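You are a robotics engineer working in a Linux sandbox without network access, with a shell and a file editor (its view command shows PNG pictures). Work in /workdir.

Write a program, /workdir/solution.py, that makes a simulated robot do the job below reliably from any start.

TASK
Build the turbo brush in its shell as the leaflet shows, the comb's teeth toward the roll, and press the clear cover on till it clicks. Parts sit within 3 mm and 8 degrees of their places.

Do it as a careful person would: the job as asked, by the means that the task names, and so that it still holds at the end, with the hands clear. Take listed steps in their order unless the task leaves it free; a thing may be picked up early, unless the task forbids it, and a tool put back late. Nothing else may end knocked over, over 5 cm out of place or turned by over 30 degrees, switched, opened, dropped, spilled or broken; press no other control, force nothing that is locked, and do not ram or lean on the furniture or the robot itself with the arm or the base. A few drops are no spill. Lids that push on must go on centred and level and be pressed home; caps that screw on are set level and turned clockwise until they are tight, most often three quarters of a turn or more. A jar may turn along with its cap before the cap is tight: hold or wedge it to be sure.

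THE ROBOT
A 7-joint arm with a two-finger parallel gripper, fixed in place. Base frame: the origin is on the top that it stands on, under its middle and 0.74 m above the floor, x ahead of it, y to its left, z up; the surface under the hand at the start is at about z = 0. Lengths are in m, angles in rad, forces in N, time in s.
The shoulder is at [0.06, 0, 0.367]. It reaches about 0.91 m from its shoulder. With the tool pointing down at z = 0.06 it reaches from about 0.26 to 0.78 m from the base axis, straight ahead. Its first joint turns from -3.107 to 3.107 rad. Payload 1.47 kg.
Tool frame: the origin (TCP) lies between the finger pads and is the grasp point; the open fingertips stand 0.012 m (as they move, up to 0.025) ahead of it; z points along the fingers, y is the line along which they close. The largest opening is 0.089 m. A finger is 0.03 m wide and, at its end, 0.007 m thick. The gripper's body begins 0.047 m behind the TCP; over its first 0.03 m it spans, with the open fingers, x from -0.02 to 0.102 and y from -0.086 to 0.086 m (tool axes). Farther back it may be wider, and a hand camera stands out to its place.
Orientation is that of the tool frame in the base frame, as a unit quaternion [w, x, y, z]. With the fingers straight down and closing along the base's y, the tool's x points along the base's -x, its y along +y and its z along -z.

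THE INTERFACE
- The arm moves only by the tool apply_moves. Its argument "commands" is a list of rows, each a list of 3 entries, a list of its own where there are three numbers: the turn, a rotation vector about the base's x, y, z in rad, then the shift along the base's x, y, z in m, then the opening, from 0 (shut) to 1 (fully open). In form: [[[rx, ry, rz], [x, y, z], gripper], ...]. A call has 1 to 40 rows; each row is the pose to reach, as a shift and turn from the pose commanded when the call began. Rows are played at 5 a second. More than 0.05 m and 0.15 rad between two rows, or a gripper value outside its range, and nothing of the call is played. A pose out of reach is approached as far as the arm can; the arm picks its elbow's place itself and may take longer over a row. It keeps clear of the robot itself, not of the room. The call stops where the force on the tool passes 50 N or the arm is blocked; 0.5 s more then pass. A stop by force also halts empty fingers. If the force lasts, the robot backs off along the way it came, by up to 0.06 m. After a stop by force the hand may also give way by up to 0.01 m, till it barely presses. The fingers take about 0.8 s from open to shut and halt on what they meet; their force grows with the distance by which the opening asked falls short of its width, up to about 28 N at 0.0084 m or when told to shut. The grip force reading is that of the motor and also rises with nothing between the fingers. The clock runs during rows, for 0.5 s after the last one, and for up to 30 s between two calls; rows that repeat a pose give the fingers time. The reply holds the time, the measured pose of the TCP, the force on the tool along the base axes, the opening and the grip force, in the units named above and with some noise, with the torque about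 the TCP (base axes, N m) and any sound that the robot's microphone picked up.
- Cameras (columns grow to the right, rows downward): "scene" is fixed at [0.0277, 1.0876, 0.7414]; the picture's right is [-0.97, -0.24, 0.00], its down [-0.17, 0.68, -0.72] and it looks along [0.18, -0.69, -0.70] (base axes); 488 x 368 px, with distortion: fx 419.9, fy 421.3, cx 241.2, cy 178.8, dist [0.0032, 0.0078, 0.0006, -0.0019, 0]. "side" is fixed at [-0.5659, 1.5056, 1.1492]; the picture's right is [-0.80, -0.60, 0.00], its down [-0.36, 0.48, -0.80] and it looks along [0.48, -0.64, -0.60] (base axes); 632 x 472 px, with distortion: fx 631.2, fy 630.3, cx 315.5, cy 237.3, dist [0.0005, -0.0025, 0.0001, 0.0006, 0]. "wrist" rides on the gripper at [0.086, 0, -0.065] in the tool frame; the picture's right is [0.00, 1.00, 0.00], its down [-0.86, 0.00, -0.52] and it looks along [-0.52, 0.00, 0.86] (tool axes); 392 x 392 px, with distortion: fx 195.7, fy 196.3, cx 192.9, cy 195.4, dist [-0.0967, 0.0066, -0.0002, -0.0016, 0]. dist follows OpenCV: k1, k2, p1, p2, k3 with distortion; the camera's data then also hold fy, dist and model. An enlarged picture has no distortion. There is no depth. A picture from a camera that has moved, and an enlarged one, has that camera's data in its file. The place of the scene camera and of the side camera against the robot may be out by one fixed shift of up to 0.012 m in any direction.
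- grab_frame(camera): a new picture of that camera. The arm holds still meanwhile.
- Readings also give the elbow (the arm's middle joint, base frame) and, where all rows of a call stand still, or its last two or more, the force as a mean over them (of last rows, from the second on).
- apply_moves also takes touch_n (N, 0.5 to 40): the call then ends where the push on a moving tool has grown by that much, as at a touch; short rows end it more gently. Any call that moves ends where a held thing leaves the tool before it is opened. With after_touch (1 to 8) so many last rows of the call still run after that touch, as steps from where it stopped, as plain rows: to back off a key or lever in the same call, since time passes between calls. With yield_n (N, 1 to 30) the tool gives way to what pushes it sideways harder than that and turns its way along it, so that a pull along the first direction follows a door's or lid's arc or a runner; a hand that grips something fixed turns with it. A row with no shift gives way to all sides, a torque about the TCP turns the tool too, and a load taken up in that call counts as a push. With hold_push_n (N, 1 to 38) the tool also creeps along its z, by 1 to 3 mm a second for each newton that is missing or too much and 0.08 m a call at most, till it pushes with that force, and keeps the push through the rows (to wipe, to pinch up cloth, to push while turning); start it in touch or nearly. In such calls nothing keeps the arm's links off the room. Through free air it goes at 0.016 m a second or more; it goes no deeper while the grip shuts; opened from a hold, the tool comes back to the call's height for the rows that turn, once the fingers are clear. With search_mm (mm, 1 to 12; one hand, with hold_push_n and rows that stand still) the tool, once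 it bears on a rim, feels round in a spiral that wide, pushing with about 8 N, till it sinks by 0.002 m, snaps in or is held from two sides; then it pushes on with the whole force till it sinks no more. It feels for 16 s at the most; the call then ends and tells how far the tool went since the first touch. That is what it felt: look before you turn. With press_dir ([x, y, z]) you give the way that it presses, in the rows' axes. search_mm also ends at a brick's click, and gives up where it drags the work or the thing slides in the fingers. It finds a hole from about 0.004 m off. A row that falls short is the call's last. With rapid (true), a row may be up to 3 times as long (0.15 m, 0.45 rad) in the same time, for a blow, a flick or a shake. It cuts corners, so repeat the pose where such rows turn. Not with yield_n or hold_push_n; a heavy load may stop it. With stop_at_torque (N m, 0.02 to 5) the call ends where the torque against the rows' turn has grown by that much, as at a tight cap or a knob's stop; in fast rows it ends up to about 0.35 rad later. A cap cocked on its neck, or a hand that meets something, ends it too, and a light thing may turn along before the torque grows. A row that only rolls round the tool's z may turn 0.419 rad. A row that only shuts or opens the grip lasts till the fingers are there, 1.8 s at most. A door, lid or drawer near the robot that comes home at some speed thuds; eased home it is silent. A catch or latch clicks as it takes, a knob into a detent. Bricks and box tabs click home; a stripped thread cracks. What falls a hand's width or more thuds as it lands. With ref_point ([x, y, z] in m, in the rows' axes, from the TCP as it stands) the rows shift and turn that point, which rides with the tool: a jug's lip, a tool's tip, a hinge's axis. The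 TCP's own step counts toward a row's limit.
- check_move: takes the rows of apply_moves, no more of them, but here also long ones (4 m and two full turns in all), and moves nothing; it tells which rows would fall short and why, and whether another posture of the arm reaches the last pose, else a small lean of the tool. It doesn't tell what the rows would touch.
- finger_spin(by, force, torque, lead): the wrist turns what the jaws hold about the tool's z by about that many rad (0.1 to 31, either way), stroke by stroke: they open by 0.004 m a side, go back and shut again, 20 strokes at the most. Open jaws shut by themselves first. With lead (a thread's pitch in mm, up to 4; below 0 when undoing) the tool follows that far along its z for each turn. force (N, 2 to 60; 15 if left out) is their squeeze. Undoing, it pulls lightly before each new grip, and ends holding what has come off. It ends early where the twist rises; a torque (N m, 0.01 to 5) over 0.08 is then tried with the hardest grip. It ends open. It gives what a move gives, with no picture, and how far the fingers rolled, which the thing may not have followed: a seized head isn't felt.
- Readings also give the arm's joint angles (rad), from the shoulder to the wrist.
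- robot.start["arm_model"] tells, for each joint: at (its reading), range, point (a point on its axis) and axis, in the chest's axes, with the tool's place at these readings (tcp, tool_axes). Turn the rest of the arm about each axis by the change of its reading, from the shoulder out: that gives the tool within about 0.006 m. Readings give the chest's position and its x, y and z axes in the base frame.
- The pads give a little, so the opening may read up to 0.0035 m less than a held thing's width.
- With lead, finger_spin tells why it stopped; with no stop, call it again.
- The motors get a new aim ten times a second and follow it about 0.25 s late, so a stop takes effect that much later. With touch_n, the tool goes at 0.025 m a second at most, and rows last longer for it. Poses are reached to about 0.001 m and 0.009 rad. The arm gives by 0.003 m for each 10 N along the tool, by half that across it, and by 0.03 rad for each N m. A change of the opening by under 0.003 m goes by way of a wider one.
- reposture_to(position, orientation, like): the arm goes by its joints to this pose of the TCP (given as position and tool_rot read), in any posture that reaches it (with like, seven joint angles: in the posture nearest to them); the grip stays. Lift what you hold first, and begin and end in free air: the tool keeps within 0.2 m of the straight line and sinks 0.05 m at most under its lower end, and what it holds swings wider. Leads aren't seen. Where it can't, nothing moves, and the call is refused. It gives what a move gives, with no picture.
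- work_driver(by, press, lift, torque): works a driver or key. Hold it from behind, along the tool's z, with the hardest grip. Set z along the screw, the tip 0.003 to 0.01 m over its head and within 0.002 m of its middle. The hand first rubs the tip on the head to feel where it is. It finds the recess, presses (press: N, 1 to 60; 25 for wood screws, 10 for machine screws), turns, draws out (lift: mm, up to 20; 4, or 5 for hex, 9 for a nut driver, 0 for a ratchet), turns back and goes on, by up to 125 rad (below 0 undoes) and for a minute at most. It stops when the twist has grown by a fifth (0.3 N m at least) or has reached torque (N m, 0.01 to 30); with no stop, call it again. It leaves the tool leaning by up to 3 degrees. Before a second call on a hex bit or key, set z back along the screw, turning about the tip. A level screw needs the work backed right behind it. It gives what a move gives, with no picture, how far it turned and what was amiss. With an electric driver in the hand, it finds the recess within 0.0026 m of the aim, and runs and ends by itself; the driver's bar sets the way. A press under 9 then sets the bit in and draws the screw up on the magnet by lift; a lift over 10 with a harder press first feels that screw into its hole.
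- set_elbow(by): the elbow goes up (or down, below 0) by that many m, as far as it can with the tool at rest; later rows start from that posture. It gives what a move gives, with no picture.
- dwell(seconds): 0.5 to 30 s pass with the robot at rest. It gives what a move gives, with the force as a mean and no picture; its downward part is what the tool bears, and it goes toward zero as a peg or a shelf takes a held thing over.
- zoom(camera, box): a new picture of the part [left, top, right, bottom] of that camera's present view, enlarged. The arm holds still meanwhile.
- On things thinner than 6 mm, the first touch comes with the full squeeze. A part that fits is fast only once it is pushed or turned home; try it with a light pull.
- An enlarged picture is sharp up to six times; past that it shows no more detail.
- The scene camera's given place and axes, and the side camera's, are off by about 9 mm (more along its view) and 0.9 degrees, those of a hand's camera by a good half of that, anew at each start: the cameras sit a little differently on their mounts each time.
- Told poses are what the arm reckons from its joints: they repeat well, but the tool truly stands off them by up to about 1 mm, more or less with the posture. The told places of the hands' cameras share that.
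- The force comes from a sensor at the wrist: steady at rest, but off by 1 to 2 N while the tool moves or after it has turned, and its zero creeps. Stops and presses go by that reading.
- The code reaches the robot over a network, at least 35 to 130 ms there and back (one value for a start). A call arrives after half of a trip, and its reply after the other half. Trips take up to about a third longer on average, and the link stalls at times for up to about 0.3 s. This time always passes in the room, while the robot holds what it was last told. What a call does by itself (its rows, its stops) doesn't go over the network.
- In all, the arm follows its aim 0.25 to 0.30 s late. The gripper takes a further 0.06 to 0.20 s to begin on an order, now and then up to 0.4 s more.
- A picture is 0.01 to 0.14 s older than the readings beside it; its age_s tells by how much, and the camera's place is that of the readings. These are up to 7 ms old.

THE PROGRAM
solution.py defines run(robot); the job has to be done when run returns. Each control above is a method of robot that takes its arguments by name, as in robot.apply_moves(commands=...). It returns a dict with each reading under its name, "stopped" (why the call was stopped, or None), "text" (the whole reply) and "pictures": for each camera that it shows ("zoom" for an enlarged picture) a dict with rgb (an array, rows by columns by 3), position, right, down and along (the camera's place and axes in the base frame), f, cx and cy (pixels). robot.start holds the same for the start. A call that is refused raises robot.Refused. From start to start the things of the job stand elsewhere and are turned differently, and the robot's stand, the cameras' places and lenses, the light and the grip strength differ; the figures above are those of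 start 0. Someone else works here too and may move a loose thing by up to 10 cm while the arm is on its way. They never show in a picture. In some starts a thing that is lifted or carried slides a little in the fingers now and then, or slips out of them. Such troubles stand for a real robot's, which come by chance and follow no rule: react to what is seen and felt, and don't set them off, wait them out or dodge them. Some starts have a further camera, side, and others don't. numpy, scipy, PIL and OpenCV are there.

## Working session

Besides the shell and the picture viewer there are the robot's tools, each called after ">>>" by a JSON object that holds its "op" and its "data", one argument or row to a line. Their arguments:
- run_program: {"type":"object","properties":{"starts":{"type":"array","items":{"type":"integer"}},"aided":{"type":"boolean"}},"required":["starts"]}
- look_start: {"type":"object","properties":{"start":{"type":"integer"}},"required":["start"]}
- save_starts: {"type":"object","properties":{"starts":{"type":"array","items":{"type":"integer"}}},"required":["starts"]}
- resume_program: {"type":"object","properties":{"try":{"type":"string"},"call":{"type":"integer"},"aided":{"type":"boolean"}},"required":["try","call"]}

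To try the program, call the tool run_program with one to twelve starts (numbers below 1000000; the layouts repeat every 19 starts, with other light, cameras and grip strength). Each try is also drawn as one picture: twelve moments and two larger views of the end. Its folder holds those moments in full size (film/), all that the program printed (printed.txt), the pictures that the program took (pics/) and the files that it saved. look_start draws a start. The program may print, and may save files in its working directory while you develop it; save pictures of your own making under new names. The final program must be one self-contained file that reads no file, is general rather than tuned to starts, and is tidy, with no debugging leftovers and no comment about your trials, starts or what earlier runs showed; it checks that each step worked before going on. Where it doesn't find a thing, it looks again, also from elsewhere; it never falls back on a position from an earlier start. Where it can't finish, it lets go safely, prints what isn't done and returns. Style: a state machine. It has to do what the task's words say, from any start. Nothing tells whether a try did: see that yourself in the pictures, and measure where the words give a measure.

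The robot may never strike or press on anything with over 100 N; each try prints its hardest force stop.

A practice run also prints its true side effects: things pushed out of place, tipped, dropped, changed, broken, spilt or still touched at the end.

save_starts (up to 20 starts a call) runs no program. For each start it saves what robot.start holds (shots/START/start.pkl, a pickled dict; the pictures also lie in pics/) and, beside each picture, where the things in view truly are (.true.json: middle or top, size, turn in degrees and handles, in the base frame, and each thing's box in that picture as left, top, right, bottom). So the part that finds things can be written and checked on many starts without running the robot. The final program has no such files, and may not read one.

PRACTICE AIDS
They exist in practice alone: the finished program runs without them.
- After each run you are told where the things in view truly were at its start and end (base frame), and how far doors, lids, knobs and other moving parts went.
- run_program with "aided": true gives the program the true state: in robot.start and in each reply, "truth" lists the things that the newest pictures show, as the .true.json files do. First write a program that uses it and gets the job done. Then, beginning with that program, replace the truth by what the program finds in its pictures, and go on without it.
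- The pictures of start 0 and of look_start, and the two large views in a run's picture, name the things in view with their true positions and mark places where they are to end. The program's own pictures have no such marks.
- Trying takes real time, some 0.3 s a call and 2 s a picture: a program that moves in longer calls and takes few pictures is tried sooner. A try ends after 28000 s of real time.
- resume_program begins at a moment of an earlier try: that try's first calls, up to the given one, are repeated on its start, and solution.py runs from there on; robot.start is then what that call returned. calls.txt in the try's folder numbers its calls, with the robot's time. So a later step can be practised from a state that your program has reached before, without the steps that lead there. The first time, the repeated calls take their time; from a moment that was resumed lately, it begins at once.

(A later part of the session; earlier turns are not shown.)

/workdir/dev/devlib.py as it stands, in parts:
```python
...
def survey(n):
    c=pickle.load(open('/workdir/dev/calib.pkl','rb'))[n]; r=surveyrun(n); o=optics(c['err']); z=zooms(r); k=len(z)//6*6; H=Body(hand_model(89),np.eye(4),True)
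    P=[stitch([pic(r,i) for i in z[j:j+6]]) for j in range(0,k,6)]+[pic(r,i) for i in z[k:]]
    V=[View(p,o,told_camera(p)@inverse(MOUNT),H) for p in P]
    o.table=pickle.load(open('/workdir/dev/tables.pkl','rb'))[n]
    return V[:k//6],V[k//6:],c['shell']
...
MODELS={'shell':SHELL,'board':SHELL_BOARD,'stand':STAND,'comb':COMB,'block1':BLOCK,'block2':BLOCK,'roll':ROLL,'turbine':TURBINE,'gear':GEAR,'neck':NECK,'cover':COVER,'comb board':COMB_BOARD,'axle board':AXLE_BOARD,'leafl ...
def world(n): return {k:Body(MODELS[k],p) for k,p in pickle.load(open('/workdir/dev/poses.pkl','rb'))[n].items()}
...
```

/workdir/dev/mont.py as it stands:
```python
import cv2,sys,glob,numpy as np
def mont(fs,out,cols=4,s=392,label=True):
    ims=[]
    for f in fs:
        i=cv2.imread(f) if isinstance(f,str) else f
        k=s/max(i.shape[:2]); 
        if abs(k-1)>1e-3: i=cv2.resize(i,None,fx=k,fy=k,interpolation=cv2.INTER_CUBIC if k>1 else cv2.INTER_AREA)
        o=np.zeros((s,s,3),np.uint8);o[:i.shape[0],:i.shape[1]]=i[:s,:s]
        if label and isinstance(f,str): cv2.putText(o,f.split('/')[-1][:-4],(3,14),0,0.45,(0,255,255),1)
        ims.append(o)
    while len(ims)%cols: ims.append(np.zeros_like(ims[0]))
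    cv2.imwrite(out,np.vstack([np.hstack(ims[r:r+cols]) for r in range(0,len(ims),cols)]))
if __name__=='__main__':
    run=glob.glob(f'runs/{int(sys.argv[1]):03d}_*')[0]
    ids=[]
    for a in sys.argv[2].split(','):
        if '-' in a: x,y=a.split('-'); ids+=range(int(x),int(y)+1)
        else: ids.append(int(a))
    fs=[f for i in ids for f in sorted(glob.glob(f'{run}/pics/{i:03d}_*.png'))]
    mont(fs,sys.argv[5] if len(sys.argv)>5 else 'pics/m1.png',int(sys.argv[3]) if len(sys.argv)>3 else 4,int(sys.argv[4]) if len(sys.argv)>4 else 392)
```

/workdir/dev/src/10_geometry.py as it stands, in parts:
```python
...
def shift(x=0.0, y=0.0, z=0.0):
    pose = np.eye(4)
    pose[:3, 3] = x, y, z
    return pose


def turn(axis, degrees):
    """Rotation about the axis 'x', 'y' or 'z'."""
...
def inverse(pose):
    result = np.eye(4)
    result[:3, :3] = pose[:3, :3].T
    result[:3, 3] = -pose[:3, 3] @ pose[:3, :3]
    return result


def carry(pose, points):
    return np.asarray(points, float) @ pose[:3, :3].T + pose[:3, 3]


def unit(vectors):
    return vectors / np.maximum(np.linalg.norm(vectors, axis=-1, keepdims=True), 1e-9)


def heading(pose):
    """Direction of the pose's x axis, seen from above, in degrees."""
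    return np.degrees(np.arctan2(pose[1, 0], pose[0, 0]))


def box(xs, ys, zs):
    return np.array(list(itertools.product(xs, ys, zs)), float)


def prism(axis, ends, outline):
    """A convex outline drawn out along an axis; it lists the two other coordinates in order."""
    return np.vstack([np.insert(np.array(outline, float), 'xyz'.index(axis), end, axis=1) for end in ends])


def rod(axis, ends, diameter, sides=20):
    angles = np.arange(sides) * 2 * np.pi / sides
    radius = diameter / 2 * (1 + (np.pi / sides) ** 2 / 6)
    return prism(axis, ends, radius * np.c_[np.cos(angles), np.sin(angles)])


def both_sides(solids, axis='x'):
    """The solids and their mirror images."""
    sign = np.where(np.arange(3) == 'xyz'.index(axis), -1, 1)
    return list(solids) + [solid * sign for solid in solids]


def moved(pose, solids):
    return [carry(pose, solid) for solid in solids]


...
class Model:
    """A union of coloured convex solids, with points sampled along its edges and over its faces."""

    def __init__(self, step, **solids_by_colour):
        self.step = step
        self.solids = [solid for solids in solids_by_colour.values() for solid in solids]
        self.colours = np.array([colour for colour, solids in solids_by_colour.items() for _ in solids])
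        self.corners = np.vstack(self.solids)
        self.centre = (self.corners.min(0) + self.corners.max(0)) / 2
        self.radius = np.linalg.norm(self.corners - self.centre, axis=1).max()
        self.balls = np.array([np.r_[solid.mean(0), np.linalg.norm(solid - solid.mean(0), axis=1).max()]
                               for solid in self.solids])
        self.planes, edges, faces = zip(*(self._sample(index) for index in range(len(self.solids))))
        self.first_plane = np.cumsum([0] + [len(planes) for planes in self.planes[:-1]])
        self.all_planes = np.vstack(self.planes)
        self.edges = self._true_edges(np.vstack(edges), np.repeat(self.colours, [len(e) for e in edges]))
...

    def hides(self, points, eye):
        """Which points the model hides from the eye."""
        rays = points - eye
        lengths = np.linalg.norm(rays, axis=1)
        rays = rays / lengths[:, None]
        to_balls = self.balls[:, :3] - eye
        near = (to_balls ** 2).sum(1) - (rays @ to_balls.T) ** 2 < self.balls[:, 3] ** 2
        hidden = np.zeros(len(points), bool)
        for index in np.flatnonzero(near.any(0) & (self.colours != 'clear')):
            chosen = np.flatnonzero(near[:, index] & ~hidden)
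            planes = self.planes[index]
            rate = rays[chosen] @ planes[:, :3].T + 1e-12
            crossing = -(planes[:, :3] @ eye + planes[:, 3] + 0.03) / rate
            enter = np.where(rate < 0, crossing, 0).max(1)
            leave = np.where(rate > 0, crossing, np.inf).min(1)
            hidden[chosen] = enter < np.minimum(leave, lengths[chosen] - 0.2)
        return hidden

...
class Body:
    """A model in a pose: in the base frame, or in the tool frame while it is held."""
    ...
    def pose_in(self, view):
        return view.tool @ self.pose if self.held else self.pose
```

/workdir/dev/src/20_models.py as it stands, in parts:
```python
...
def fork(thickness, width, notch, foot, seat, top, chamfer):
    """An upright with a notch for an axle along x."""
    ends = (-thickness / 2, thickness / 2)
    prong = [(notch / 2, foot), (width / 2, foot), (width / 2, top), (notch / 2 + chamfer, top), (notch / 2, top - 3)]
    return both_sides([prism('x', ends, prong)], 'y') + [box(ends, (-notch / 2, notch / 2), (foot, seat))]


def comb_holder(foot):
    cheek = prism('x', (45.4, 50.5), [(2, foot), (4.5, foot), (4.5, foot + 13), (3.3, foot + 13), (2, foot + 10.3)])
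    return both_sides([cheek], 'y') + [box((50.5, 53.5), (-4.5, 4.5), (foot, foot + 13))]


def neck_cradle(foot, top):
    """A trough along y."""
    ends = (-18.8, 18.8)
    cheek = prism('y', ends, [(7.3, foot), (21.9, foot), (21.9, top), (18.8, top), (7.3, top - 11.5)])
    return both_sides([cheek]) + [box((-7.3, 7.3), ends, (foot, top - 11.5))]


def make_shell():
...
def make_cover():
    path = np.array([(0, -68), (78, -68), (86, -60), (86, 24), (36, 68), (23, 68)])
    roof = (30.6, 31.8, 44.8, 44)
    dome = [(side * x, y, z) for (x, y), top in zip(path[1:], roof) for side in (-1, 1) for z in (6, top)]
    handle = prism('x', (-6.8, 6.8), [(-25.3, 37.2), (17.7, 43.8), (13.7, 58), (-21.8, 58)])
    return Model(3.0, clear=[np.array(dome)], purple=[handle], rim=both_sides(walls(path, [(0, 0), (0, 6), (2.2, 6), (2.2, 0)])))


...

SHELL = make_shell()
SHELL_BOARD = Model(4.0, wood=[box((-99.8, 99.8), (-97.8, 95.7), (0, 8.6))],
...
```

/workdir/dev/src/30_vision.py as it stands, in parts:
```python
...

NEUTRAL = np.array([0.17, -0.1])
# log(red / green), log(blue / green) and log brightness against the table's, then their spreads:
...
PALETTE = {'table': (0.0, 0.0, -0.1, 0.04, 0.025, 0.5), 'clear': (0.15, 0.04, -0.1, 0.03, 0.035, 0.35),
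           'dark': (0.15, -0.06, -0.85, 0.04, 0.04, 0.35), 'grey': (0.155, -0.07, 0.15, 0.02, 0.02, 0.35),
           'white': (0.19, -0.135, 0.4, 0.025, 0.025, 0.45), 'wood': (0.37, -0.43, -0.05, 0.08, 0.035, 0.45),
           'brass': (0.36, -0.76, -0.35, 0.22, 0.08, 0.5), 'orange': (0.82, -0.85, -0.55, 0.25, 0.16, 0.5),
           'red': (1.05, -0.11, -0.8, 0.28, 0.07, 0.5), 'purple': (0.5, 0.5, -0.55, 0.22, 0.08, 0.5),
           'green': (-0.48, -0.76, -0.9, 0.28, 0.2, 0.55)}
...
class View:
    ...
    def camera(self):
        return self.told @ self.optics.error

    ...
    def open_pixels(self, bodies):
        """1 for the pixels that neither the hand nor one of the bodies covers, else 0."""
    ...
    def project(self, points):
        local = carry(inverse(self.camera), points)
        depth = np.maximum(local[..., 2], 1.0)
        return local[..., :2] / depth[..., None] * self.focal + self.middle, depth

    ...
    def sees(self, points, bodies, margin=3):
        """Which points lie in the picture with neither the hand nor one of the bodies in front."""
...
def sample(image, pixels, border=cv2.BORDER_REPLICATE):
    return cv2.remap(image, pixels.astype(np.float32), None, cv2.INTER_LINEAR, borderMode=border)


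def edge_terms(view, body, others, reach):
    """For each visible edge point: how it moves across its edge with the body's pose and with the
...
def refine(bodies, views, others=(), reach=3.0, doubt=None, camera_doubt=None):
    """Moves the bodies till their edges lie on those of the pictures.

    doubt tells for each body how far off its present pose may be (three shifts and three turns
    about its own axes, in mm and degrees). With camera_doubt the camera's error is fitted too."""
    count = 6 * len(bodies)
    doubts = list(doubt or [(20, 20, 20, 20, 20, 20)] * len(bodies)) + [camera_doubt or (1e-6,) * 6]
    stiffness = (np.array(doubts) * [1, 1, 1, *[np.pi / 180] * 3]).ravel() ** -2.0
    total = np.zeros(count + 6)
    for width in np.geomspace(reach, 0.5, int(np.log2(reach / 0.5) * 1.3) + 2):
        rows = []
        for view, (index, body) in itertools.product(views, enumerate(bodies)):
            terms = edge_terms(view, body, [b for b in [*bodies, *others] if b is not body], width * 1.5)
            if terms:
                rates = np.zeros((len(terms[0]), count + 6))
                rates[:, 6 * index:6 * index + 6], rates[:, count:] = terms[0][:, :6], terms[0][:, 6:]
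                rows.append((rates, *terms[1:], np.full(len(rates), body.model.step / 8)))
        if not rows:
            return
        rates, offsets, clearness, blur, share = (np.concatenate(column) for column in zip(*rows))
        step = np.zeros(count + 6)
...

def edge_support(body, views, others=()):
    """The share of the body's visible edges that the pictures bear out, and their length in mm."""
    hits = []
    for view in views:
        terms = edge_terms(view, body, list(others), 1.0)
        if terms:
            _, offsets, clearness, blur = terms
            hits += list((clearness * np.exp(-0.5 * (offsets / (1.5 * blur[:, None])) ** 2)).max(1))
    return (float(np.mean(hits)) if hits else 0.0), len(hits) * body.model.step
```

View /workdir/pics/v1.png

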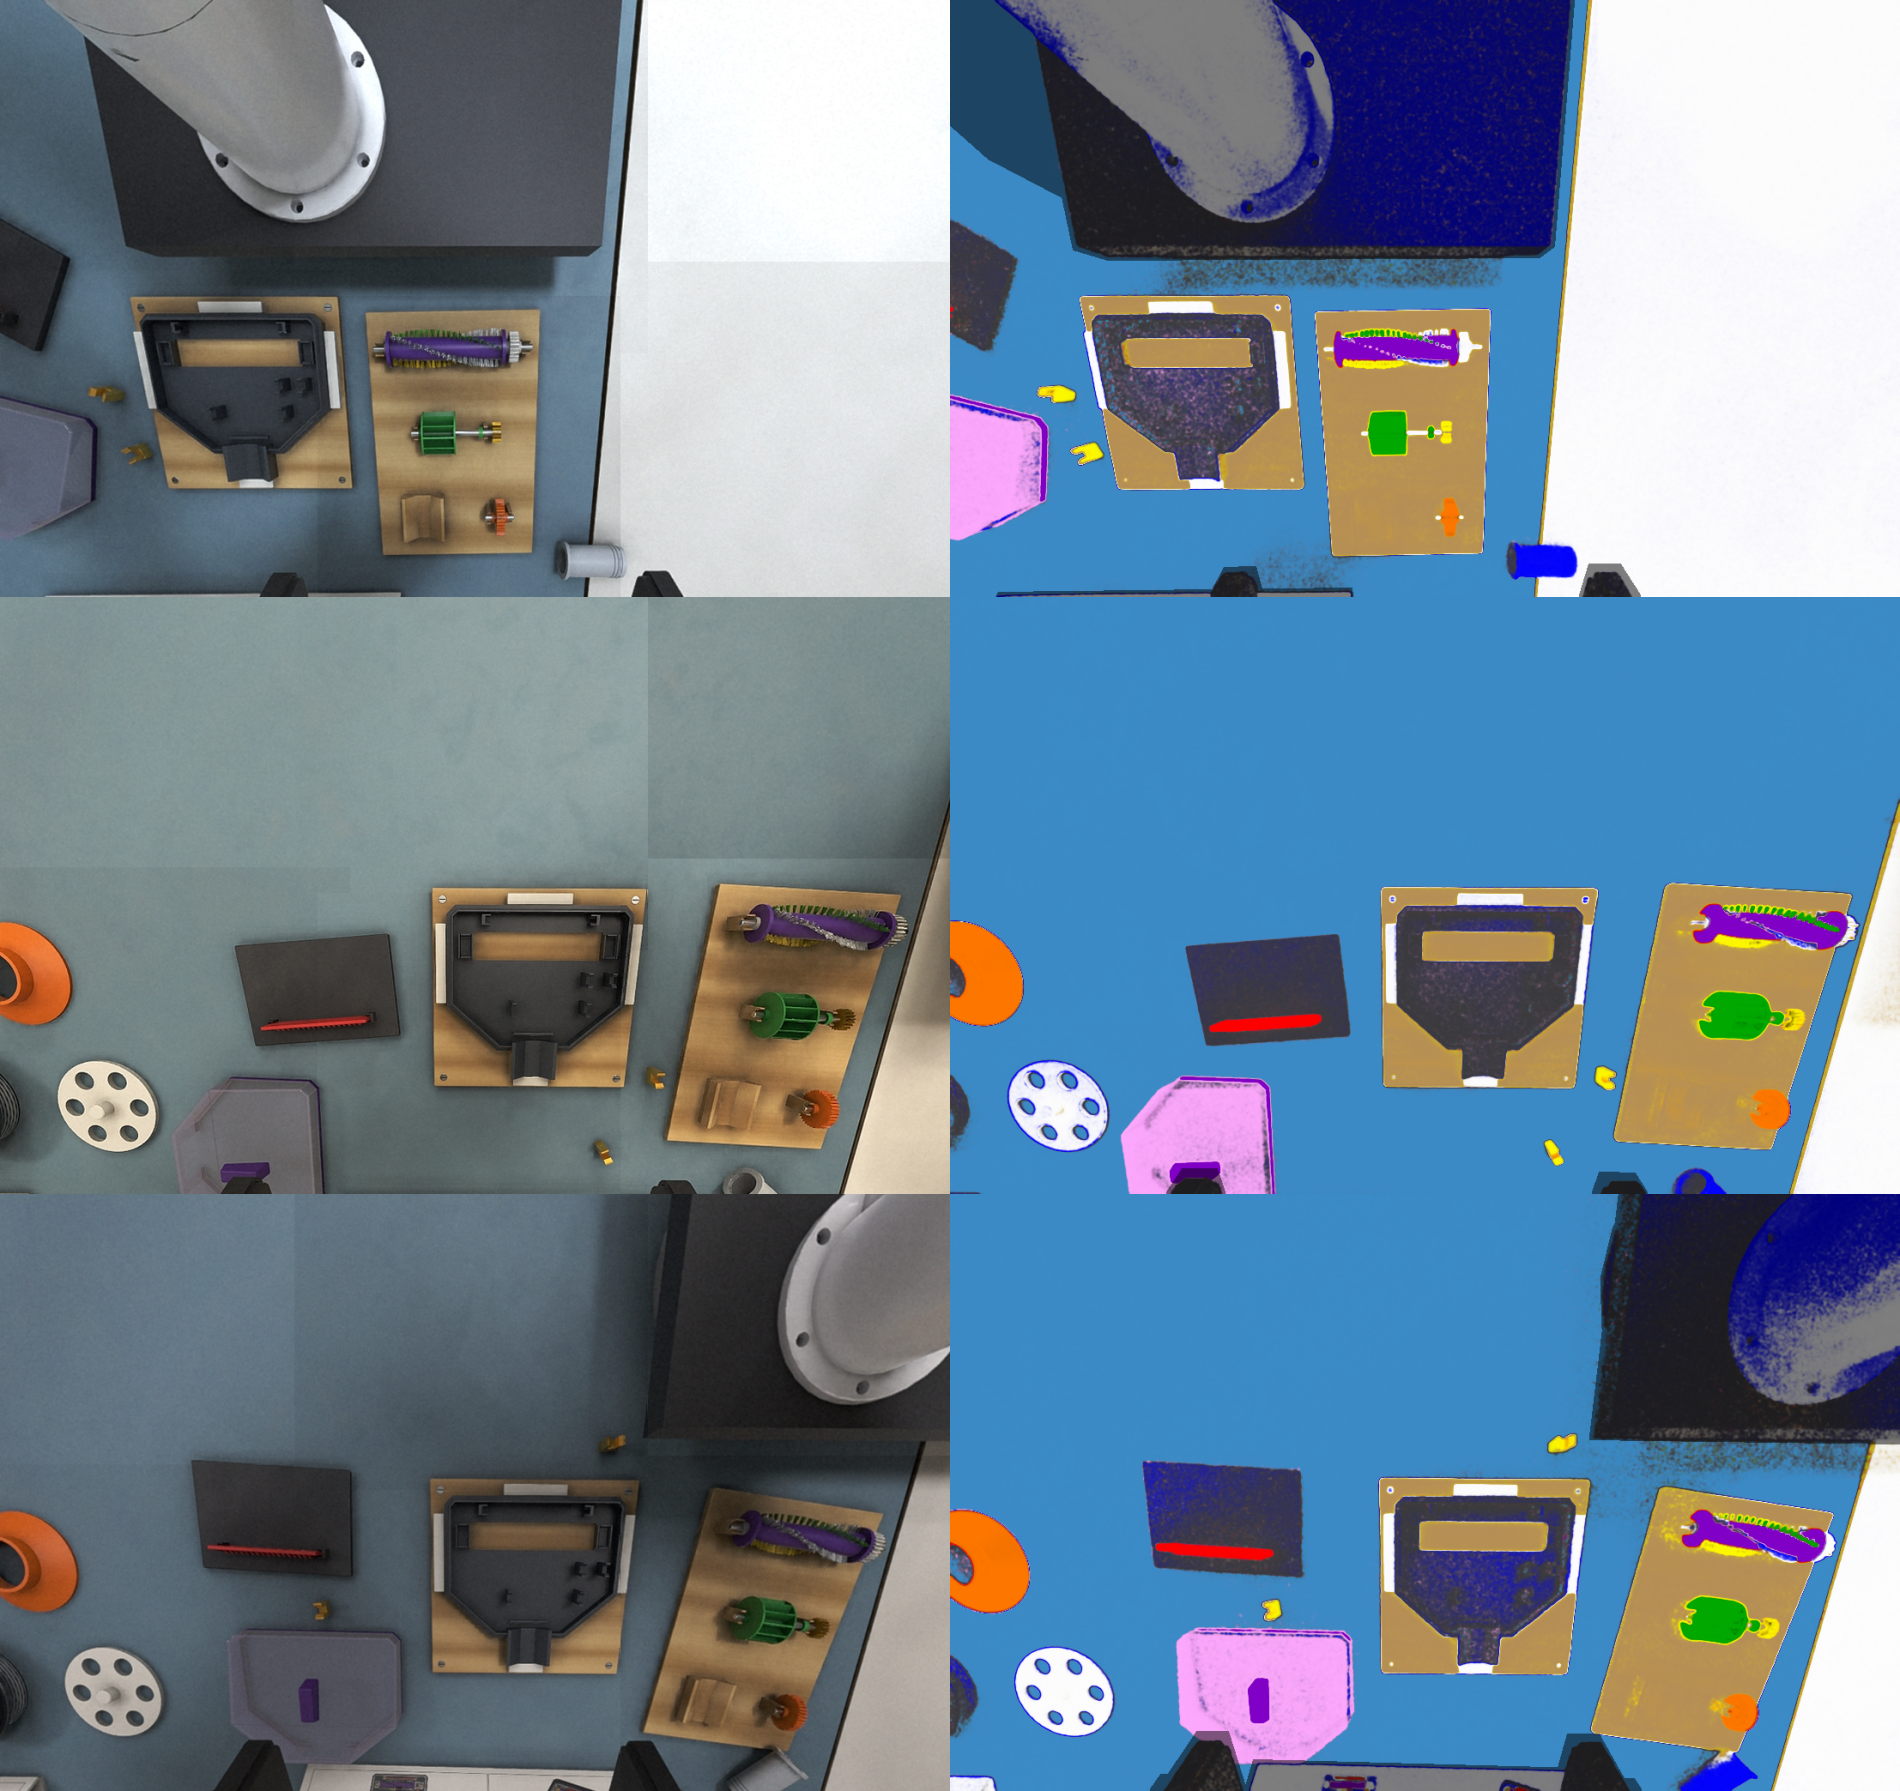

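```bash
cd /workdir/dev; python - <<'E'
s=open('src/30_vision.py').read()
s=s.replace("'dark': (0.15, -0.06, -0.85, 0.04, 0.04, 0.35), 'grey': (0.155, -0.07, 0.15, 0.02, 0.02, 0.35)","'dark': (0.15, -0.06, -0.7, 0.035, 0.035, 0.4), 'grey': (0.155, -0.07, 0.22, 0.02, 0.02, 0.3)")
s=s.replace('''def edge_support(body, views, others=()):
    """The share of the body's visible edges that the pictures bear out, and their length in mm."""
    hits = []
    for view in views:
        terms = edge_terms(view, body, list(others), 1.0)
        if terms:
            _, offsets, clearness, blur = terms
            hits += list((clearness * np.exp(-0.5 * (offsets / (1.5 * blur[:, None])) ** 2)).max(1))
    return (float(np.mean(hits)) if hits else 0.0), len(hits) * body.model.step
''','''def edge_support(body, views, others=()):
    """The share of the body's visible edges that the pictures bear out."""
    hits = [0.0] * 5
    for view in views:
        terms = edge_terms(view, body, [other for other in others if other is not body], 1.0)
        if terms:
            _, offsets, clearness, blur = terms
            hits += list((clearness * np.exp(-0.5 * (offsets / (1.5 * blur[:, None])) ** 2)).max(1))
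    return float(np.mean(hits))


def colour_support(body, views, others=()):
    """The share of the body's visible faces of its main colour that the pictures show in that colour."""
    model, hits, weights = body.model, [0.0], [1.0]
    skin = thinned(model.skin[model.skin_colour == model.main_colour], 400)
    for view in views:
        pose = body.pose_in(view)
        points = carry(pose, skin[:, 0])
        facing = (unit(view.camera[:3, 3] - points) * (skin[:, 1] @ pose[:3, :3].T)).sum(1)
        seen = (facing > 0.2) & view.sees(points, [body] + [other for other in others if other is not body])
        if seen.any():
            hits += list(sample(view.colours[model.main_colour], view.project(points[None, seen])[0])[0] / 255)
            weights += list(facing[seen])
    return float(np.average(hits, weights=weights))


def likeness(body, views, others=()):
    return edge_support(body, views, others) * min(1.0, colour_support(body, views, others) / 0.6)


def colour_peaks(model, beliefs, middle, radius, heights):
    """Points where several views agree on a patch of the model's main colour, the best first."""
    size = np.sort(np.ptp(model.skin[model.skin_colour == model.main_colour, 0], axis=0))[1]
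    cell = max(2.0, size / 12)
    steps = np.arange(-radius, radius, cell)
    grid = np.stack(np.meshgrid(heights, middle[1] + steps, middle[0] + steps, indexing='ij')[::-1], -1)
    total, count = np.zeros(grid.shape[:3], np.float32), np.full(grid.shape[:3], 0.3, np.float32)
    for view, belief in beliefs:
        for level, points in enumerate(grid):
            shown = sample(belief[model.main_colour], view.project(points)[0], cv2.BORDER_CONSTANT)
            total[level] += (shown + 0.5) * (shown != 0)
            count[level] += shown != 0
    near, far = (np.array([cv2.GaussianBlur(level, (0, 0), blur * size / cell) for level in total / count]) for blur in (0.3, 0.9))
    strength, level = (near - far).max(0), (near - far).argmax(0)
    rows, columns = np.nonzero((strength == cv2.dilate(strength, np.ones((13, 13)))) & (strength > max(0.04, 0.25 * strength.max())))
    order = np.argsort(-strength[rows, columns])
    return grid[level[rows, columns], rows, columns][order]


def colour_fit(model, poses, beliefs, level):
    """Shifts each pose till the model covers most of its own colours; gives the poses, the best first."""
    chosen = thinned(np.flatnonzero(np.isin(model.skin_colour, list(PALETTE))), 240)
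    skin, colours = model.skin[chosen], model.skin_colour[chosen]
    ways = np.vstack([np.zeros(3), np.eye(3), -np.eye(3)]) * (1, 1, not level)
    lowest = -(model.corners @ poses[:, 2, :3].T).min(0)
    for count, step in enumerate(np.geomspace(min(model.radius / 3, 16), 1, 10)):
        points = np.einsum('nij,kj->nki', poses[:, :3, :3], skin[:, 0]) + poses[:, None, :3, 3]
        normals = np.einsum('nij,kj->nki', poses[:, :3, :3], skin[:, 1])
        scores = np.zeros((len(poses), len(ways)))
        for view, belief in beliefs:
            facing = np.maximum((unit(view.camera[:3, 3] - points) * normals).sum(2), 0)
            pixels = view.project(points[:, None] + step * ways[:, None])[0].reshape(-1, len(skin), 2)
            for colour in set(colours):
                shown = sample(belief[colour], pixels[:, colours == colour], cv2.BORDER_CONSTANT)
                scores += (shown.reshape(*scores.shape, -1) * facing[:, None, colours == colour]).sum(2)
        poses[:, :3, 3] += step * ways[scores.argmax(1)]
        poses[:, 2, 3] = np.maximum(poses[:, 2, 3], lowest)
        order = np.argsort(-scores.max(1))[:max(16, len(poses) * 2 // 3) if count > 2 else None]
        poses, lowest = poses[order], lowest[order]
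    return poses


def search(model, rests, views, middle, radius, known, hiding, level=False):
    """The likeliest body of that model near middle, and its likeness.

    rests are the ways in which it may lie, known the other bodies, and hiding those of them whose
    pixels tell nothing of it. A level body stands flat on the table."""
    beliefs = []
    for view in views:
        mask = view.open_pixels(hiding).astype(np.float32)
        beliefs.append((view, {colour: (view.colours[colour] / np.float32(255) - 0.5) * mask
                               for colour in set(model.colours) & set(PALETTE)}))
    patch = model.skin[model.skin_colour == model.main_colour, 0].mean(0)
    found = [(None, 0.0)]
    for peak in colour_peaks(model, beliefs, middle, radius, [patch[2]] if level else [6, 18, 30, 42])[:5]:
        poses = np.array([turn('z', yaw) @ rest for rest in rests for yaw in range(0, 360, 10 if model.radius > 45 else 15)])
        poses[:, :3, 3] = peak - poses[:, :3, :3] @ patch
        seeing = [pair for pair in beliefs if pair[0].sees(peak[None], [], -60)[0]]
        tried = []
        for pose in colour_fit(model, poses, seeing, level):
            if len(tried) < 6 and all(model.apart(pose, other)[1] > 22 for other in tried):
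                tried.append(pose)
        bodies = [Body(model, pose) for pose in tried]
        if colour_support(bodies[0], views, known) > 0.3:
            for body in bodies:
                refine([body], views, known, 5.0, [ON_LEVEL if level else ANYWHERE])
                found.append((body, likeness(body, views, known)))
    return max(found, key=lambda pair: pair[1])
''')
s=s.replace('''NEUTRAL =''','''ANYWHERE, ON_LEVEL = (10, 10, 10, 15, 15, 15), (10, 10, 0.02, 0.02, 0.02, 10)
NEUTRAL =''',1)
s=s.replace("doubts = list(doubt or [(20, 20, 20, 20, 20, 20)] * len(bodies))","doubts = list(doubt or [ANYWHERE] * len(bodies))")
open('src/30_vision.py','w').write(s)

s=open('src/10_geometry.py').read()
s=s.replace('''def heading(pose):''','''def thinned(items, most):
    return items[np.linspace(0, len(items) - 1, min(most, len(items))).astype(int)]


def heading(pose):''')
s=s.replace('''    """A union of coloured convex solids, with points sampled along its edges and over its faces."""

    def __init__(self, step, **solids_by_colour):
        self.step = step
''','''    """A union of coloured convex solids, with points sampled along its edges and over its faces.

    The colour named first is its main one; alike are the turns that leave it as it is."""

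    def __init__(self, step, alike=(np.eye(4),), **solids_by_colour):
        self.step, self.alike, self.main_colour = step, np.array(alike), next(iter(solids_by_colour))
''')
s=s.replace('''    def hides(self, points, eye):''','''    def nearest_alike(self, pose, other):
        """The pose that looks like the first and is turned least against the second."""
        twins = pose @ self.alike
        return twins[(twins[:, :3, :3] * other[:3, :3]).sum((1, 2)).argmax()]

    def apart(self, pose, other):
        """How far two poses are apart, in mm and in degrees."""
        step = inverse(other) @ self.nearest_alike(pose, other)
        spun = len(self.alike) > 2
        cosine = step[0, 0] if spun else (np.trace(step[:3, :3]) - 1) / 2
        return np.linalg.norm(carry(step, self.centre) - self.centre), np.degrees(np.arccos(np.clip(cosine, -1, 1)))

    def hides(self, points, eye):''')
open('src/10_geometry.py','w').write(s)

s=open('src/20_models.py').read()
s=s[:s.index("SHELL = make_shell()")]+'''SPINS = [turn('x', angle) for angle in range(0, 360, 5)]
SHELL = make_shell()
SHELL_BOARD = Model(4.0, wood=[box((-99.8, 99.8), (-97.8, 95.7), (0, 8.6))],
                    white=both_sides([box((86.7, 96.4), (-65.9, 7.8), (8.6, 17.5))])
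                    + [box((-29.8, 29.8), (-92.5, -82.7), (8.6, 17.5)), box((-18, 18), (82.2, 91.8), (8.6, 17.5))])
SHELL_ON_BOARD = Model(4.0, dark=SHELL.solids, wood=SHELL_BOARD.solids[:1], white=SHELL_BOARD.solids[1:])
AXLE_BOARD = Model(4.0, wood=[box((-85, 85), (-130, 130), (0, 9))] + moved(shift(36, 81), neck_cradle(9, 28))
                   + [solid for x, y in ((-67.3, -95), (67.3, -95), (-31.2, -15), (37.2, -15), (-55.7, 75), (-34.2, 75))
                      for solid in moved(shift(x, y), fork(4, 12.7, 6.8, 9, 31, 37, 1.75))])
COMB_BOARD = Model(4.0, dark=[box((-75, 75), (-78, 22), (0, 9))] + both_sides(comb_holder(9)))
LEAFLET = Model(15.0, white=[prism('x', (-210, 210), [(-96, 0), (96, 265), (96, 0)])])
STAND = Model(8.0, dark=[box((-140, 139), (-130, 216), (68, 103)), rod('z', (0, 68), 220),
                         carry(shift(-85, 160), rod('z', (103, 600), 70, 8))],
              white=moved(shift(60), [rod('z', (103, 116), 130), rod('z', (116, 240), 104), rod('z', (240, 430), 190)]))

BLOCK = Model(1.2, [np.eye(4), turn('z', 180)], brass=fork(8, 16, 6.7, 0, 12, 25, 2.8))
COMB = Model(1.8, red=[box((-49.8, 49.8), (-1.5, 1.5), (0, 30))]
             + [prism('x', (x - 1.1, x + 1.1), [(1, 12.3), (5.3, 15), (1, 22.5)]) for x in range(-40, 41, 5)])
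ROLL = Model(2.0, SPINS, purple=[rod('x', (-48.1, -45), 32.1, 28), rod('x', (-45, 56.9), 21, 24),
                                 rod('x', (56.9, 60), 32.1, 28), rod('x', (60, 63.1), 10.8, 16)],
             white=[rod('x', (-60.1, -52), 27.2), rod('x', (-63.1, -48), 10.8, 16)], steel=[rod('x', (-73.8, 73.8), 5.8, 16)])
GEAR = Model(1.5, SPINS + [turn('z', 180) @ spin for spin in SPINS],
             orange=[rod('x', (-8.35, 8.35), 10.8, 16), rod('x', (-4, 4), 37.6, 32)], steel=[rod('x', (-14.6, 14.6), 5.8, 16)])
TURBINE = Model(2.0, SPINS, green=[rod('x', (-26.4, -22.3), 10.8, 16), rod('x', (0.3, 32.4), 42.9, 32), rod('x', (32.4, 36.4), 10.8, 16)],
                brass=[rod('x', (-43.6, -35.6), 19.3)], steel=[rod('x', (-35.6, 44.4), 5.8, 16)])
NECK = Model(2.0, SPINS, grey=[rod('x', (-33, -28.7), 41, 32), rod('x', (-28.7, 33), 35, 32)],
             mark=[rod('x', (-33.1, 33.1), 30, 32)] + [rod('x', (x, x + 1.3), 35.6, 32) for x in (19, 23, 27)])
COVER = make_cover()
'''
s=s.replace("Model(3.0, clear=[np.array(dome)], purple=[handle], rim=","Model(3.0, purple=[handle], clear=[np.array(dome)], rim=")
open('src/20_models.py','w').write(s)
E
cat > t_search.py <<'E'
from devlib import *
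I=np.eye(4); tl=lambda *a:[turn('y',x) for x in a]
R={'turbine':tl(0,15,-15,60,-60),'gear':tl(0,30,56,90),'comb':[I,turn('x',90),turn('x',-80)],'roll':tl(0,12,-12),'cover':[I],'neck':tl(3,90,-90),'block1':[I,turn('y',90),turn('x',90),turn('x',180)],'comb board':[I],'axle board':[I]}; R['block2']=R['block1']
for n in map(int,sys.argv[1:]):
    V,C,S=survey(n); W=world(n); fix=[W['stand'],W['leaflet']]; sh=[W['shell'],W['board']]; parts=[]; line=f'{n}: '; t0=time.time(); bo=[]
    for k in ('turbine','gear','comb','roll','cover','neck','block1','block2','comb board','axle board'):
        lv='board' in k; m=MODELS[k]; t1=time.time()
        b,sc=search(m,R[k],V,S[:3,3],520,fix+sh+parts+bo,fix+parts+sh*lv,lv)
        if b is None: line+=f'{k} NONE; '; continue
        e=min(m.apart(b.pose,W[j].pose) for j in W if MODELS[j] is m)
        line+=f'{k[:5]} {sc:.2f} {e[0]:.0f},{e[1]:.0f}{"!!" if e[0]>3 or e[1]>8 else ""} {time.time()-t1:.1f}s; '
        (bo if lv else parts).append(b)
    print(line,round(time.time()-t0),flush=True)
E
(python t_search.py 0 1 2 & python t_search.py 12 17 18; wait)
```

```text
12: turbi 0.69 0,0 1.0s; gear 0.74 0,1 0.9s; comb 0.66 0,0 1.9s; roll 0.70 0,0 2.3s; cover 0.49 0,0 1.6s; neck 0.71 2,3 0.9s; block 0.76 0,1 3.3s; block 0.74 1,0 2.4s; comb  0.66 0,0 0.5s; axle  0.29 21,180!! 0.7s;  15
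0: turbi 0.69 0,0 1.9s; gear 0.74 0,0 1.6s; comb 0.80 0,0 2.3s; roll 0.73 0,0 2.7s; cover 0.46 0,2 1.5s; neck 0.75 0,0 1.2s; block 0.85 0,0 4.2s; block 0.84 0,0 3.2s; comb  0.72 0,0 0.9s; axle  0.62 0,0 1.1s;  21
17: turbi 0.69 0,0 1.8s; gear 0.67 0,1 1.1s; comb 0.57 12,2!! 1.1s; roll 0.71 0,0 2.6s; cover 0.55 0,0 1.7s; neck 0.45 8,175!! 1.0s; block 0.72 1,2 4.0s; block 0.71 0,1 4.2s; comb  0.58 0,0 0.8s; axle  0.26 25,180!! 1.2s;  19
1: turbi 0.67 0,0 1.3s; gear 0.69 0,0 1.3s; comb 0.64 13,1!! 0.9s; roll 0.36 30,164!! 1.8s; cover 0.53 0,0 1.7s; neck 0.51 5,2!! 1.5s; block 0.80 0,3 3.2s; block 0.77 0,1 2.5s; comb  0.66 0,0 1.3s; axle  0.30 28,180!! 1.2s;  17
2: turbi 0.64 1,0 1.7s; gear 0.68 0,0 1.0s; comb 0.64 10,5!! 1.5s; roll 0.66 0,0 2.6s; cover 0.49 1,1 1.6s; neck 0.70 0,0 1.2s; block 0.80 0,0 2.7s; block 0.75 0,0 2.1s; comb  0.64 0,0 0.9s; axle  0.25 24,180!! 1.0s;  16
18: turbi 0.66 0,0 1.8s; gear 0.62 0,0 1.3s; comb 0.63 15,1!! 2.1s; roll 0.72 0,0 2.7s; cover 0.53 1,0 5.3s; neck 0.49 4,169!! 0.8s; block 0.77 0,1 3.0s; block 0.75 0,1 2.8s; comb  0.67 0,0 0.5s; axle  0.43 0,180!! 0.8s;  21
```

```bash
cd /workdir/dev; python - <<'E'
s=open('src/30_vision.py').read()
a=s.index("def colour_fit(")
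s=s[:a]+'''def colour_fit(model, poses, beliefs, steps, level):
    """Shifts and turns each pose till the model covers most of its own colours; gives the best first."""
    chosen = thinned(np.flatnonzero(np.isin(model.skin_colour, list(PALETTE)) & (model.skin[:, 1, 2] > level - 2 * (not level) - 0.5)), 260)
    skin, colours = model.skin[chosen].astype(np.float32), model.skin_colour[chosen]
    lowest = -(model.corners @ poses[:, 2, :3].T).min(0)
    for step in steps:
        points, normals = (skin[:, k] @ poses[:, :3, :3].transpose(0, 2, 1) for k in (0, 1))
        ways = np.stack([*np.eye(3)[:, None, None] + 0 * points, np.cross((0, 0, 1 / model.radius), points)], 1)
        points = points + poses[:, None, :3, 3]
        trials = points[:, None] + step * np.concatenate([ways, -ways, 0 * ways[:, :1]], 1)
        scores = np.zeros((len(poses), 9))
        for view, belief in beliefs:
            facing = np.maximum((unit(view.camera[:3, 3] - points) * normals).sum(2), 0)
            pixels = view.project(trials)[0].reshape(-1, len(skin), 2)
            for colour in set(colours):
                shown = sample(belief[colour], pixels[:, colours == colour], cv2.BORDER_CONSTANT)
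                scores += (shown.reshape(*scores.shape, -1) * facing[:, None, colours == colour]).sum(2)
        ahead, back, here = scores[:, :4], scores[:, 4:8], scores[:, 8:]
        moves = step * np.clip((ahead - back) / np.maximum(4 * here - 2 * (ahead + back), 1e-3), -1, 1) * (1, 1, not level, 1)
        poses[:, :3, 3] += moves[:, :3]
        poses[:, :3, :3] = Rotation.from_rotvec(moves[:, 3:] * (0, 0, 1 / model.radius)).as_matrix() @ poses[:, :3, :3]
        poses[:, 2, 3] = np.maximum(poses[:, 2, 3], lowest)
    return poses[np.argsort(-scores.max(1))]


def settle(body, views, others, doubt, reach=4.0):
    """Refines the body and gives its likeness. Teeth and ribs fit in several places, so it tries those too."""
    refine([body], views, others, reach, [doubt])
    best = likeness(body, views, others)
    for slide in (-4.5, 4.5) * (body.model.radius > 30):
        while True:
            trial = Body(body.model, body.pose @ shift(slide), body.held)
            refine([trial], views, [other for other in others if other is not body], 2.0, [doubt])
            score = likeness(trial, views, [other for other in others if other is not body])
            if score < best + 0.01:
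                break
            body.pose, best = trial.pose, score
    return best


def search(model, rests, views, middle, radius, known, hiding, level=False):
    """The likeliest body of that model near middle, and its likeness.

    rests are the ways in which it may lie, known the other bodies, and hiding those of them whose
    pixels tell nothing of it. A level body stands flat on the table."""
    beliefs = []
    for view in views:
        mask = view.open_pixels(hiding).astype(np.float32)
        beliefs.append((view, {colour: (view.colours[colour] / np.float32(255) - 0.5) * mask
                               for colour in set(model.colours) & set(PALETTE)}))
    patch = model.skin[model.skin_colour == model.main_colour, 0].mean(0)
    stride, doubt, found = min(model.radius / 3, 16), ON_LEVEL if level else ANYWHERE, []
    for peak in colour_peaks(model, beliefs, middle, radius, [patch[2]] if level else [6, 18, 30, 42])[:5]:
        poses = np.array([turn('z', yaw) @ rest for rest in rests for yaw in range(0, 360, 20)])
        poses[:, :3, 3] = peak - poses[:, :3, :3] @ patch
        seeing, distinct = [pair for pair in beliefs if pair[0].sees(peak[None], [], -60)[0]], []
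        for pose in colour_fit(model, poses, seeing, [stride] * (6 if level else 2) + [stride / 2] * 2, level):
            if len(distinct) < 7 and all(model.apart(pose, other)[1] > 25 for other in distinct):
                distinct.append(pose)
        bodies = [Body(model, pose) for pose in colour_fit(model, np.array(distinct), seeing, np.geomspace(stride, 1, 8), level)]
        if colour_support(bodies[0], views, known) > 0.3:
            for body in bodies:
                refine([body], views, known, 5.0, [doubt])
                found.append((body, likeness(body, views, known)))
    found = [(body, settle(body, views, known, doubt)) for body, _ in sorted(found, key=lambda pair: -pair[1])[:3]]
    return max(found, key=lambda pair: pair[1], default=(None, 0.0))
'''
s=s.replace("(model.skin[:, 1, 2] > level - 2 * (not level) - 0.5)","(model.skin[:, 1, 2] > (-0.5 if level else -2))")
s=s.replace("terms = edge_terms(view, body, [b for b in [*bodies, *others] if b is not body], width * 1.5)","terms = edge_terms(view, body, [other for other in [*bodies, *others] if other is not body], width * 1.5)")
open('src/30_vision.py','w').write(s)
E
(python t_search.py 0 1 2 & python t_search.py 12 17 18; wait)
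```

```text
Traceback (most recent call last):
  File "/workdir/dev/t_search.py", line 8, in <module>
    b,sc=search(m,R[k],V,S[:3,3],520,fix+sh+parts+bo,fix+parts+sh*lv,lv)
         ~~~~~~^^^^^^^^^^^^^^^^^^^^^^^^^^^^^^^^^^^^^^^^^^^^^^^^^^^^^^^^^
  File "/workdir/dev/src/30_vision.py", line 300, in search
    found = [(body, settle(body, views, known, doubt)) for body, _ in sorted(found, key=lambda pair: -pair[1])[:3]]
                    ~~~~~~^^^^^^^^^^^^^^^^^^^^^^^^^^^
  File "/workdir/dev/src/30_vision.py", line 265, in settle
    for slide in (-4.5, 4.5) * (body.model.radius > 30):
                 ~~~~~~~~~~~~^~~~~~~~~~~~~~~~~~~~~~~~~~
TypeError: can't multiply sequence by non-int of type 'numpy.bool'
Traceback (most recent call last):
  File "/workdir/dev/t_search.py", line 8, in <module>
    b,sc=search(m,R[k],V,S[:3,3],520,fix+sh+parts+bo,fix+parts+sh*lv,lv)
         ~~~~~~^^^^^^^^^^^^^^^^^^^^^^^^^^^^^^^^^^^^^^^^^^^^^^^^^^^^^^^^^
  File "/workdir/dev/src/30_vision.py", line 300, in search
    found = [(body, settle(body, views, known, doubt)) for body, _ in sorted(found, key=lambda pair: -pair[1])[:3]]
                    ~~~~~~^^^^^^^^^^^^^^^^^^^^^^^^^^^
  File "/workdir/dev/src/30_vision.py", line 265, in settle
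    for slide in (-4.5, 4.5) * (body.model.radius > 30):
                 ~~~~~~~~~~~~^~~~~~~~~~~~~~~~~~~~~~~~~~
TypeError: can't multiply sequence by non-int of type 'numpy.bool'
```

```bash
cd /workdir/dev; sed -i 's/for slide in (-4.5, 4.5) \* (body.model.radius > 30):/for slide in (-4.5, 4.5) if body.model.radius > 30 else ():/' src/30_vision.py; export OMP_NUM_THREADS=1 OPENBLAS_NUM_THREADS=1; (python t_search.py 0 1 2 3 4 5 6 7 8 9 & python t_search.py 10 11 12 13 14 15 16 17 18; wait)
```

```text
0: turbi 0.69 0,0 2.0s; gear 0.74 0,0 1.0s; comb 0.80 0,0 2.1s; roll 0.73 0,0 2.9s; cover 0.56 2,2 2.1s; neck 0.75 0,0 1.6s; block 0.85 0,0 3.0s; block 0.84 0,0 2.8s; comb  0.73 0,0 1.3s; axle  0.62 0,0 2.2s;  21
10: turbi 0.71 0,0 1.7s; gear 0.72 0,0 1.4s; comb 0.79 0,0 2.2s; roll 0.54 5,6!! 3.0s; cover 0.56 0,0 2.9s; neck 0.77 0,0 1.7s; block 0.83 0,0 3.1s; block 0.79 0,1 2.9s; comb  0.74 0,0 2.1s; axle  0.60 0,0 2.3s;  23
11: turbi 0.62 0,0 1.6s; gear 0.66 0,0 1.2s; comb 0.81 4,180!! 2.0s; roll 0.68 0,0 3.0s; cover 0.52 0,0 4.9s; neck 0.68 0,0 2.0s; block 0.78 0,0 3.2s; block 0.70 0,0 2.6s; comb  0.72 0,0 1.0s; axle  0.42 0,180!! 2.2s;  24
1: turbi 0.68 0,0 1.7s; gear 0.69 0,0 1.6s; comb 0.78 0,0 3.6s; roll 0.50 2,7 4.1s; cover 0.53 0,0 5.1s; neck 0.68 0,0 2.0s; block 0.80 1,4 2.6s; block 0.77 0,1 2.8s; comb  0.67 0,0 1.6s; axle  0.43 0,180!! 2.2s;  27
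12: turbi 0.69 0,0 1.1s; gear 0.74 0,0 0.8s; comb 0.66 0,0 1.7s; roll 0.70 0,0 1.7s; cover 0.49 0,0 1.9s; neck 0.70 2,3 0.9s; block 0.76 0,1 2.5s; block 0.74 1,1 2.2s; comb  0.66 0,0 0.8s; axle  0.59 0,0 1.5s;  15
2: turbi 0.64 1,0 1.8s; gear 0.68 0,0 1.1s; comb 0.78 0,0 1.7s; roll 0.66 0,0 2.9s; cover 0.49 1,1 5.1s; neck 0.40 3,170!! 1.3s; block 0.80 0,0 2.6s; block 0.75 0,0 2.1s; comb  0.66 0,0 1.5s; axle  0.59 0,0 2.4s;  22
13: turbi 0.66 0,0 1.6s; gear 0.71 0,0 1.0s; comb 0.68 0,0 2.2s; roll 0.73 0,0 3.9s; cover 0.55 1,1 3.9s; neck 0.75 0,0 1.7s; block 0.78 0,1 2.4s; block 0.78 0,0 2.0s; comb  0.70 0,0 0.9s; axle  0.46 0,180!! 1.9s;  21
3: turbi 0.65 0,0 1.6s; gear 0.66 0,0 1.0s; comb 0.79 1,0 2.2s; roll 0.72 0,0 2.7s; cover 0.55 1,1 5.7s; neck 0.78 0,0 1.9s; block 0.82 0,0 3.0s; block 0.73 1,1 2.8s; comb  0.64 0,0 1.1s; axle  0.41 0,180!! 2.0s;  24
14: turbi 0.63 0,0 1.6s; gear 0.69 0,0 1.4s; comb 0.77 0,0 1.8s; roll 0.48 5,8!! 3.0s; cover 0.54 0,0 4.2s; neck 0.55 4,9!! 1.4s; block 0.85 0,1 3.1s; block 0.81 0,1 2.5s; comb  0.71 0,0 1.4s; axle  0.60 0,0 2.2s;  22
4: turbi 0.67 0,0 1.6s; gear 0.75 0,0 1.3s; comb 0.72 0,0 2.1s; roll 0.67 0,0 2.9s; cover 0.52 1,1 3.0s; neck 0.71 0,0 1.6s; block 0.74 0,0 3.0s; block 0.67 1,1 2.8s; comb  0.68 0,0 1.1s; axle  0.46 5,0!! 2.2s;  22
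15: turbi 0.71 0,0 1.4s; gear 0.77 0,0 0.7s; comb 0.75 1,1 1.6s; roll 0.72 0,0 2.1s; cover 0.53 0,0 1.5s; neck 0.56 1,6 1.0s; block 0.80 0,0 2.3s; block 0.77 0,1 2.3s; comb  0.71 0,0 0.8s; axle  0.42 0,180!! 1.4s;  15
5: turbi 0.69 0,0 1.5s; gear 0.71 0,0 1.3s; comb 0.72 3,0 1.8s; roll 0.72 0,0 2.5s; cover 0.52 1,1 5.1s; neck 0.41 2,167!! 1.1s; block 0.79 0,0 2.7s; block 0.78 0,0 2.3s; comb  0.66 0,0 0.9s; axle  0.39 0,180!! 1.9s;  21
16: turbi 0.67 0,0 1.4s; gear 0.73 0,0 1.2s; comb 0.68 0,0 1.9s; roll 0.53 4,5!! 2.8s; cover 0.51 0,0 2.1s; neck 0.67 0,0 1.6s; block 0.78 0,1 3.1s; block 0.76 0,1 2.9s; comb  0.67 0,0 1.3s; axle  0.59 0,0 2.0s;  20
6: turbi 0.71 0,0 1.4s; gear 0.78 0,0 0.9s; comb 0.78 1,1 1.8s; roll 0.76 0,0 2.9s; cover 0.58 1,0 5.1s; neck 0.77 0,0 1.5s; block 0.85 0,1 2.9s; block 0.83 0,0 2.7s; comb  0.74 0,0 1.0s; axle  0.43 0,180!! 1.8s;  22
17: turbi 0.69 0,0 1.6s; gear 0.67 0,1 1.0s; comb 0.65 3,0!! 1.3s; roll 0.71 0,0 2.7s; cover 0.55 0,0 2.9s; neck 0.58 4,6!! 1.3s; block 0.72 1,2 2.8s; block 0.71 0,1 2.9s; comb  0.58 0,0 0.9s; axle  0.57 0,0 2.0s;  19
7: turbi 0.68 0,0 1.6s; gear 0.71 1,0 0.9s; comb 0.72 0,0 1.9s; roll 0.73 0,0 2.8s; cover 0.52 0,0 2.9s; neck 0.75 0,0 1.6s; block 0.85 1,1 2.5s; block 0.82 0,1 2.1s; comb  0.73 0,0 0.9s; axle  0.62 0,0 2.0s;  19
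18: turbi 0.66 0,0 1.5s; gear 0.62 0,0 0.9s; comb 0.71 0,0 1.9s; roll 0.72 0,0 2.4s; cover 0.53 1,0 5.4s; neck 0.51 8,173!! 1.0s; block 0.77 0,1 2.8s; block 0.75 0,1 3.1s; comb  0.67 0,0 0.9s; axle  0.59 0,0 1.9s;  22
8: turbi 0.69 0,0 1.5s; gear 0.72 0,0 0.9s; comb 0.69 0,0 2.1s; roll 0.73 0,0 2.6s; cover 0.54 1,1 2.9s; neck 0.73 0,0 1.6s; block 0.85 0,0 2.6s; block 0.74 337,149!! 2.6s; comb  0.68 0,0 1.0s; axle  0.45 0,180!! 2.2s;  20
9: turbi 0.69 0,0 1.6s; gear 0.70 0,0 0.9s; comb 0.76 0,0 2.1s; roll 0.73 0,0 2.7s; cover 0.60 0,1 4.8s; neck 0.46 31,26!! 1.1s; block 0.79 0,0 3.3s; block 0.77 0,0 2.9s; comb  0.78 0,0 0.9s; axle  0.60 0,0 2.0s;  22
```

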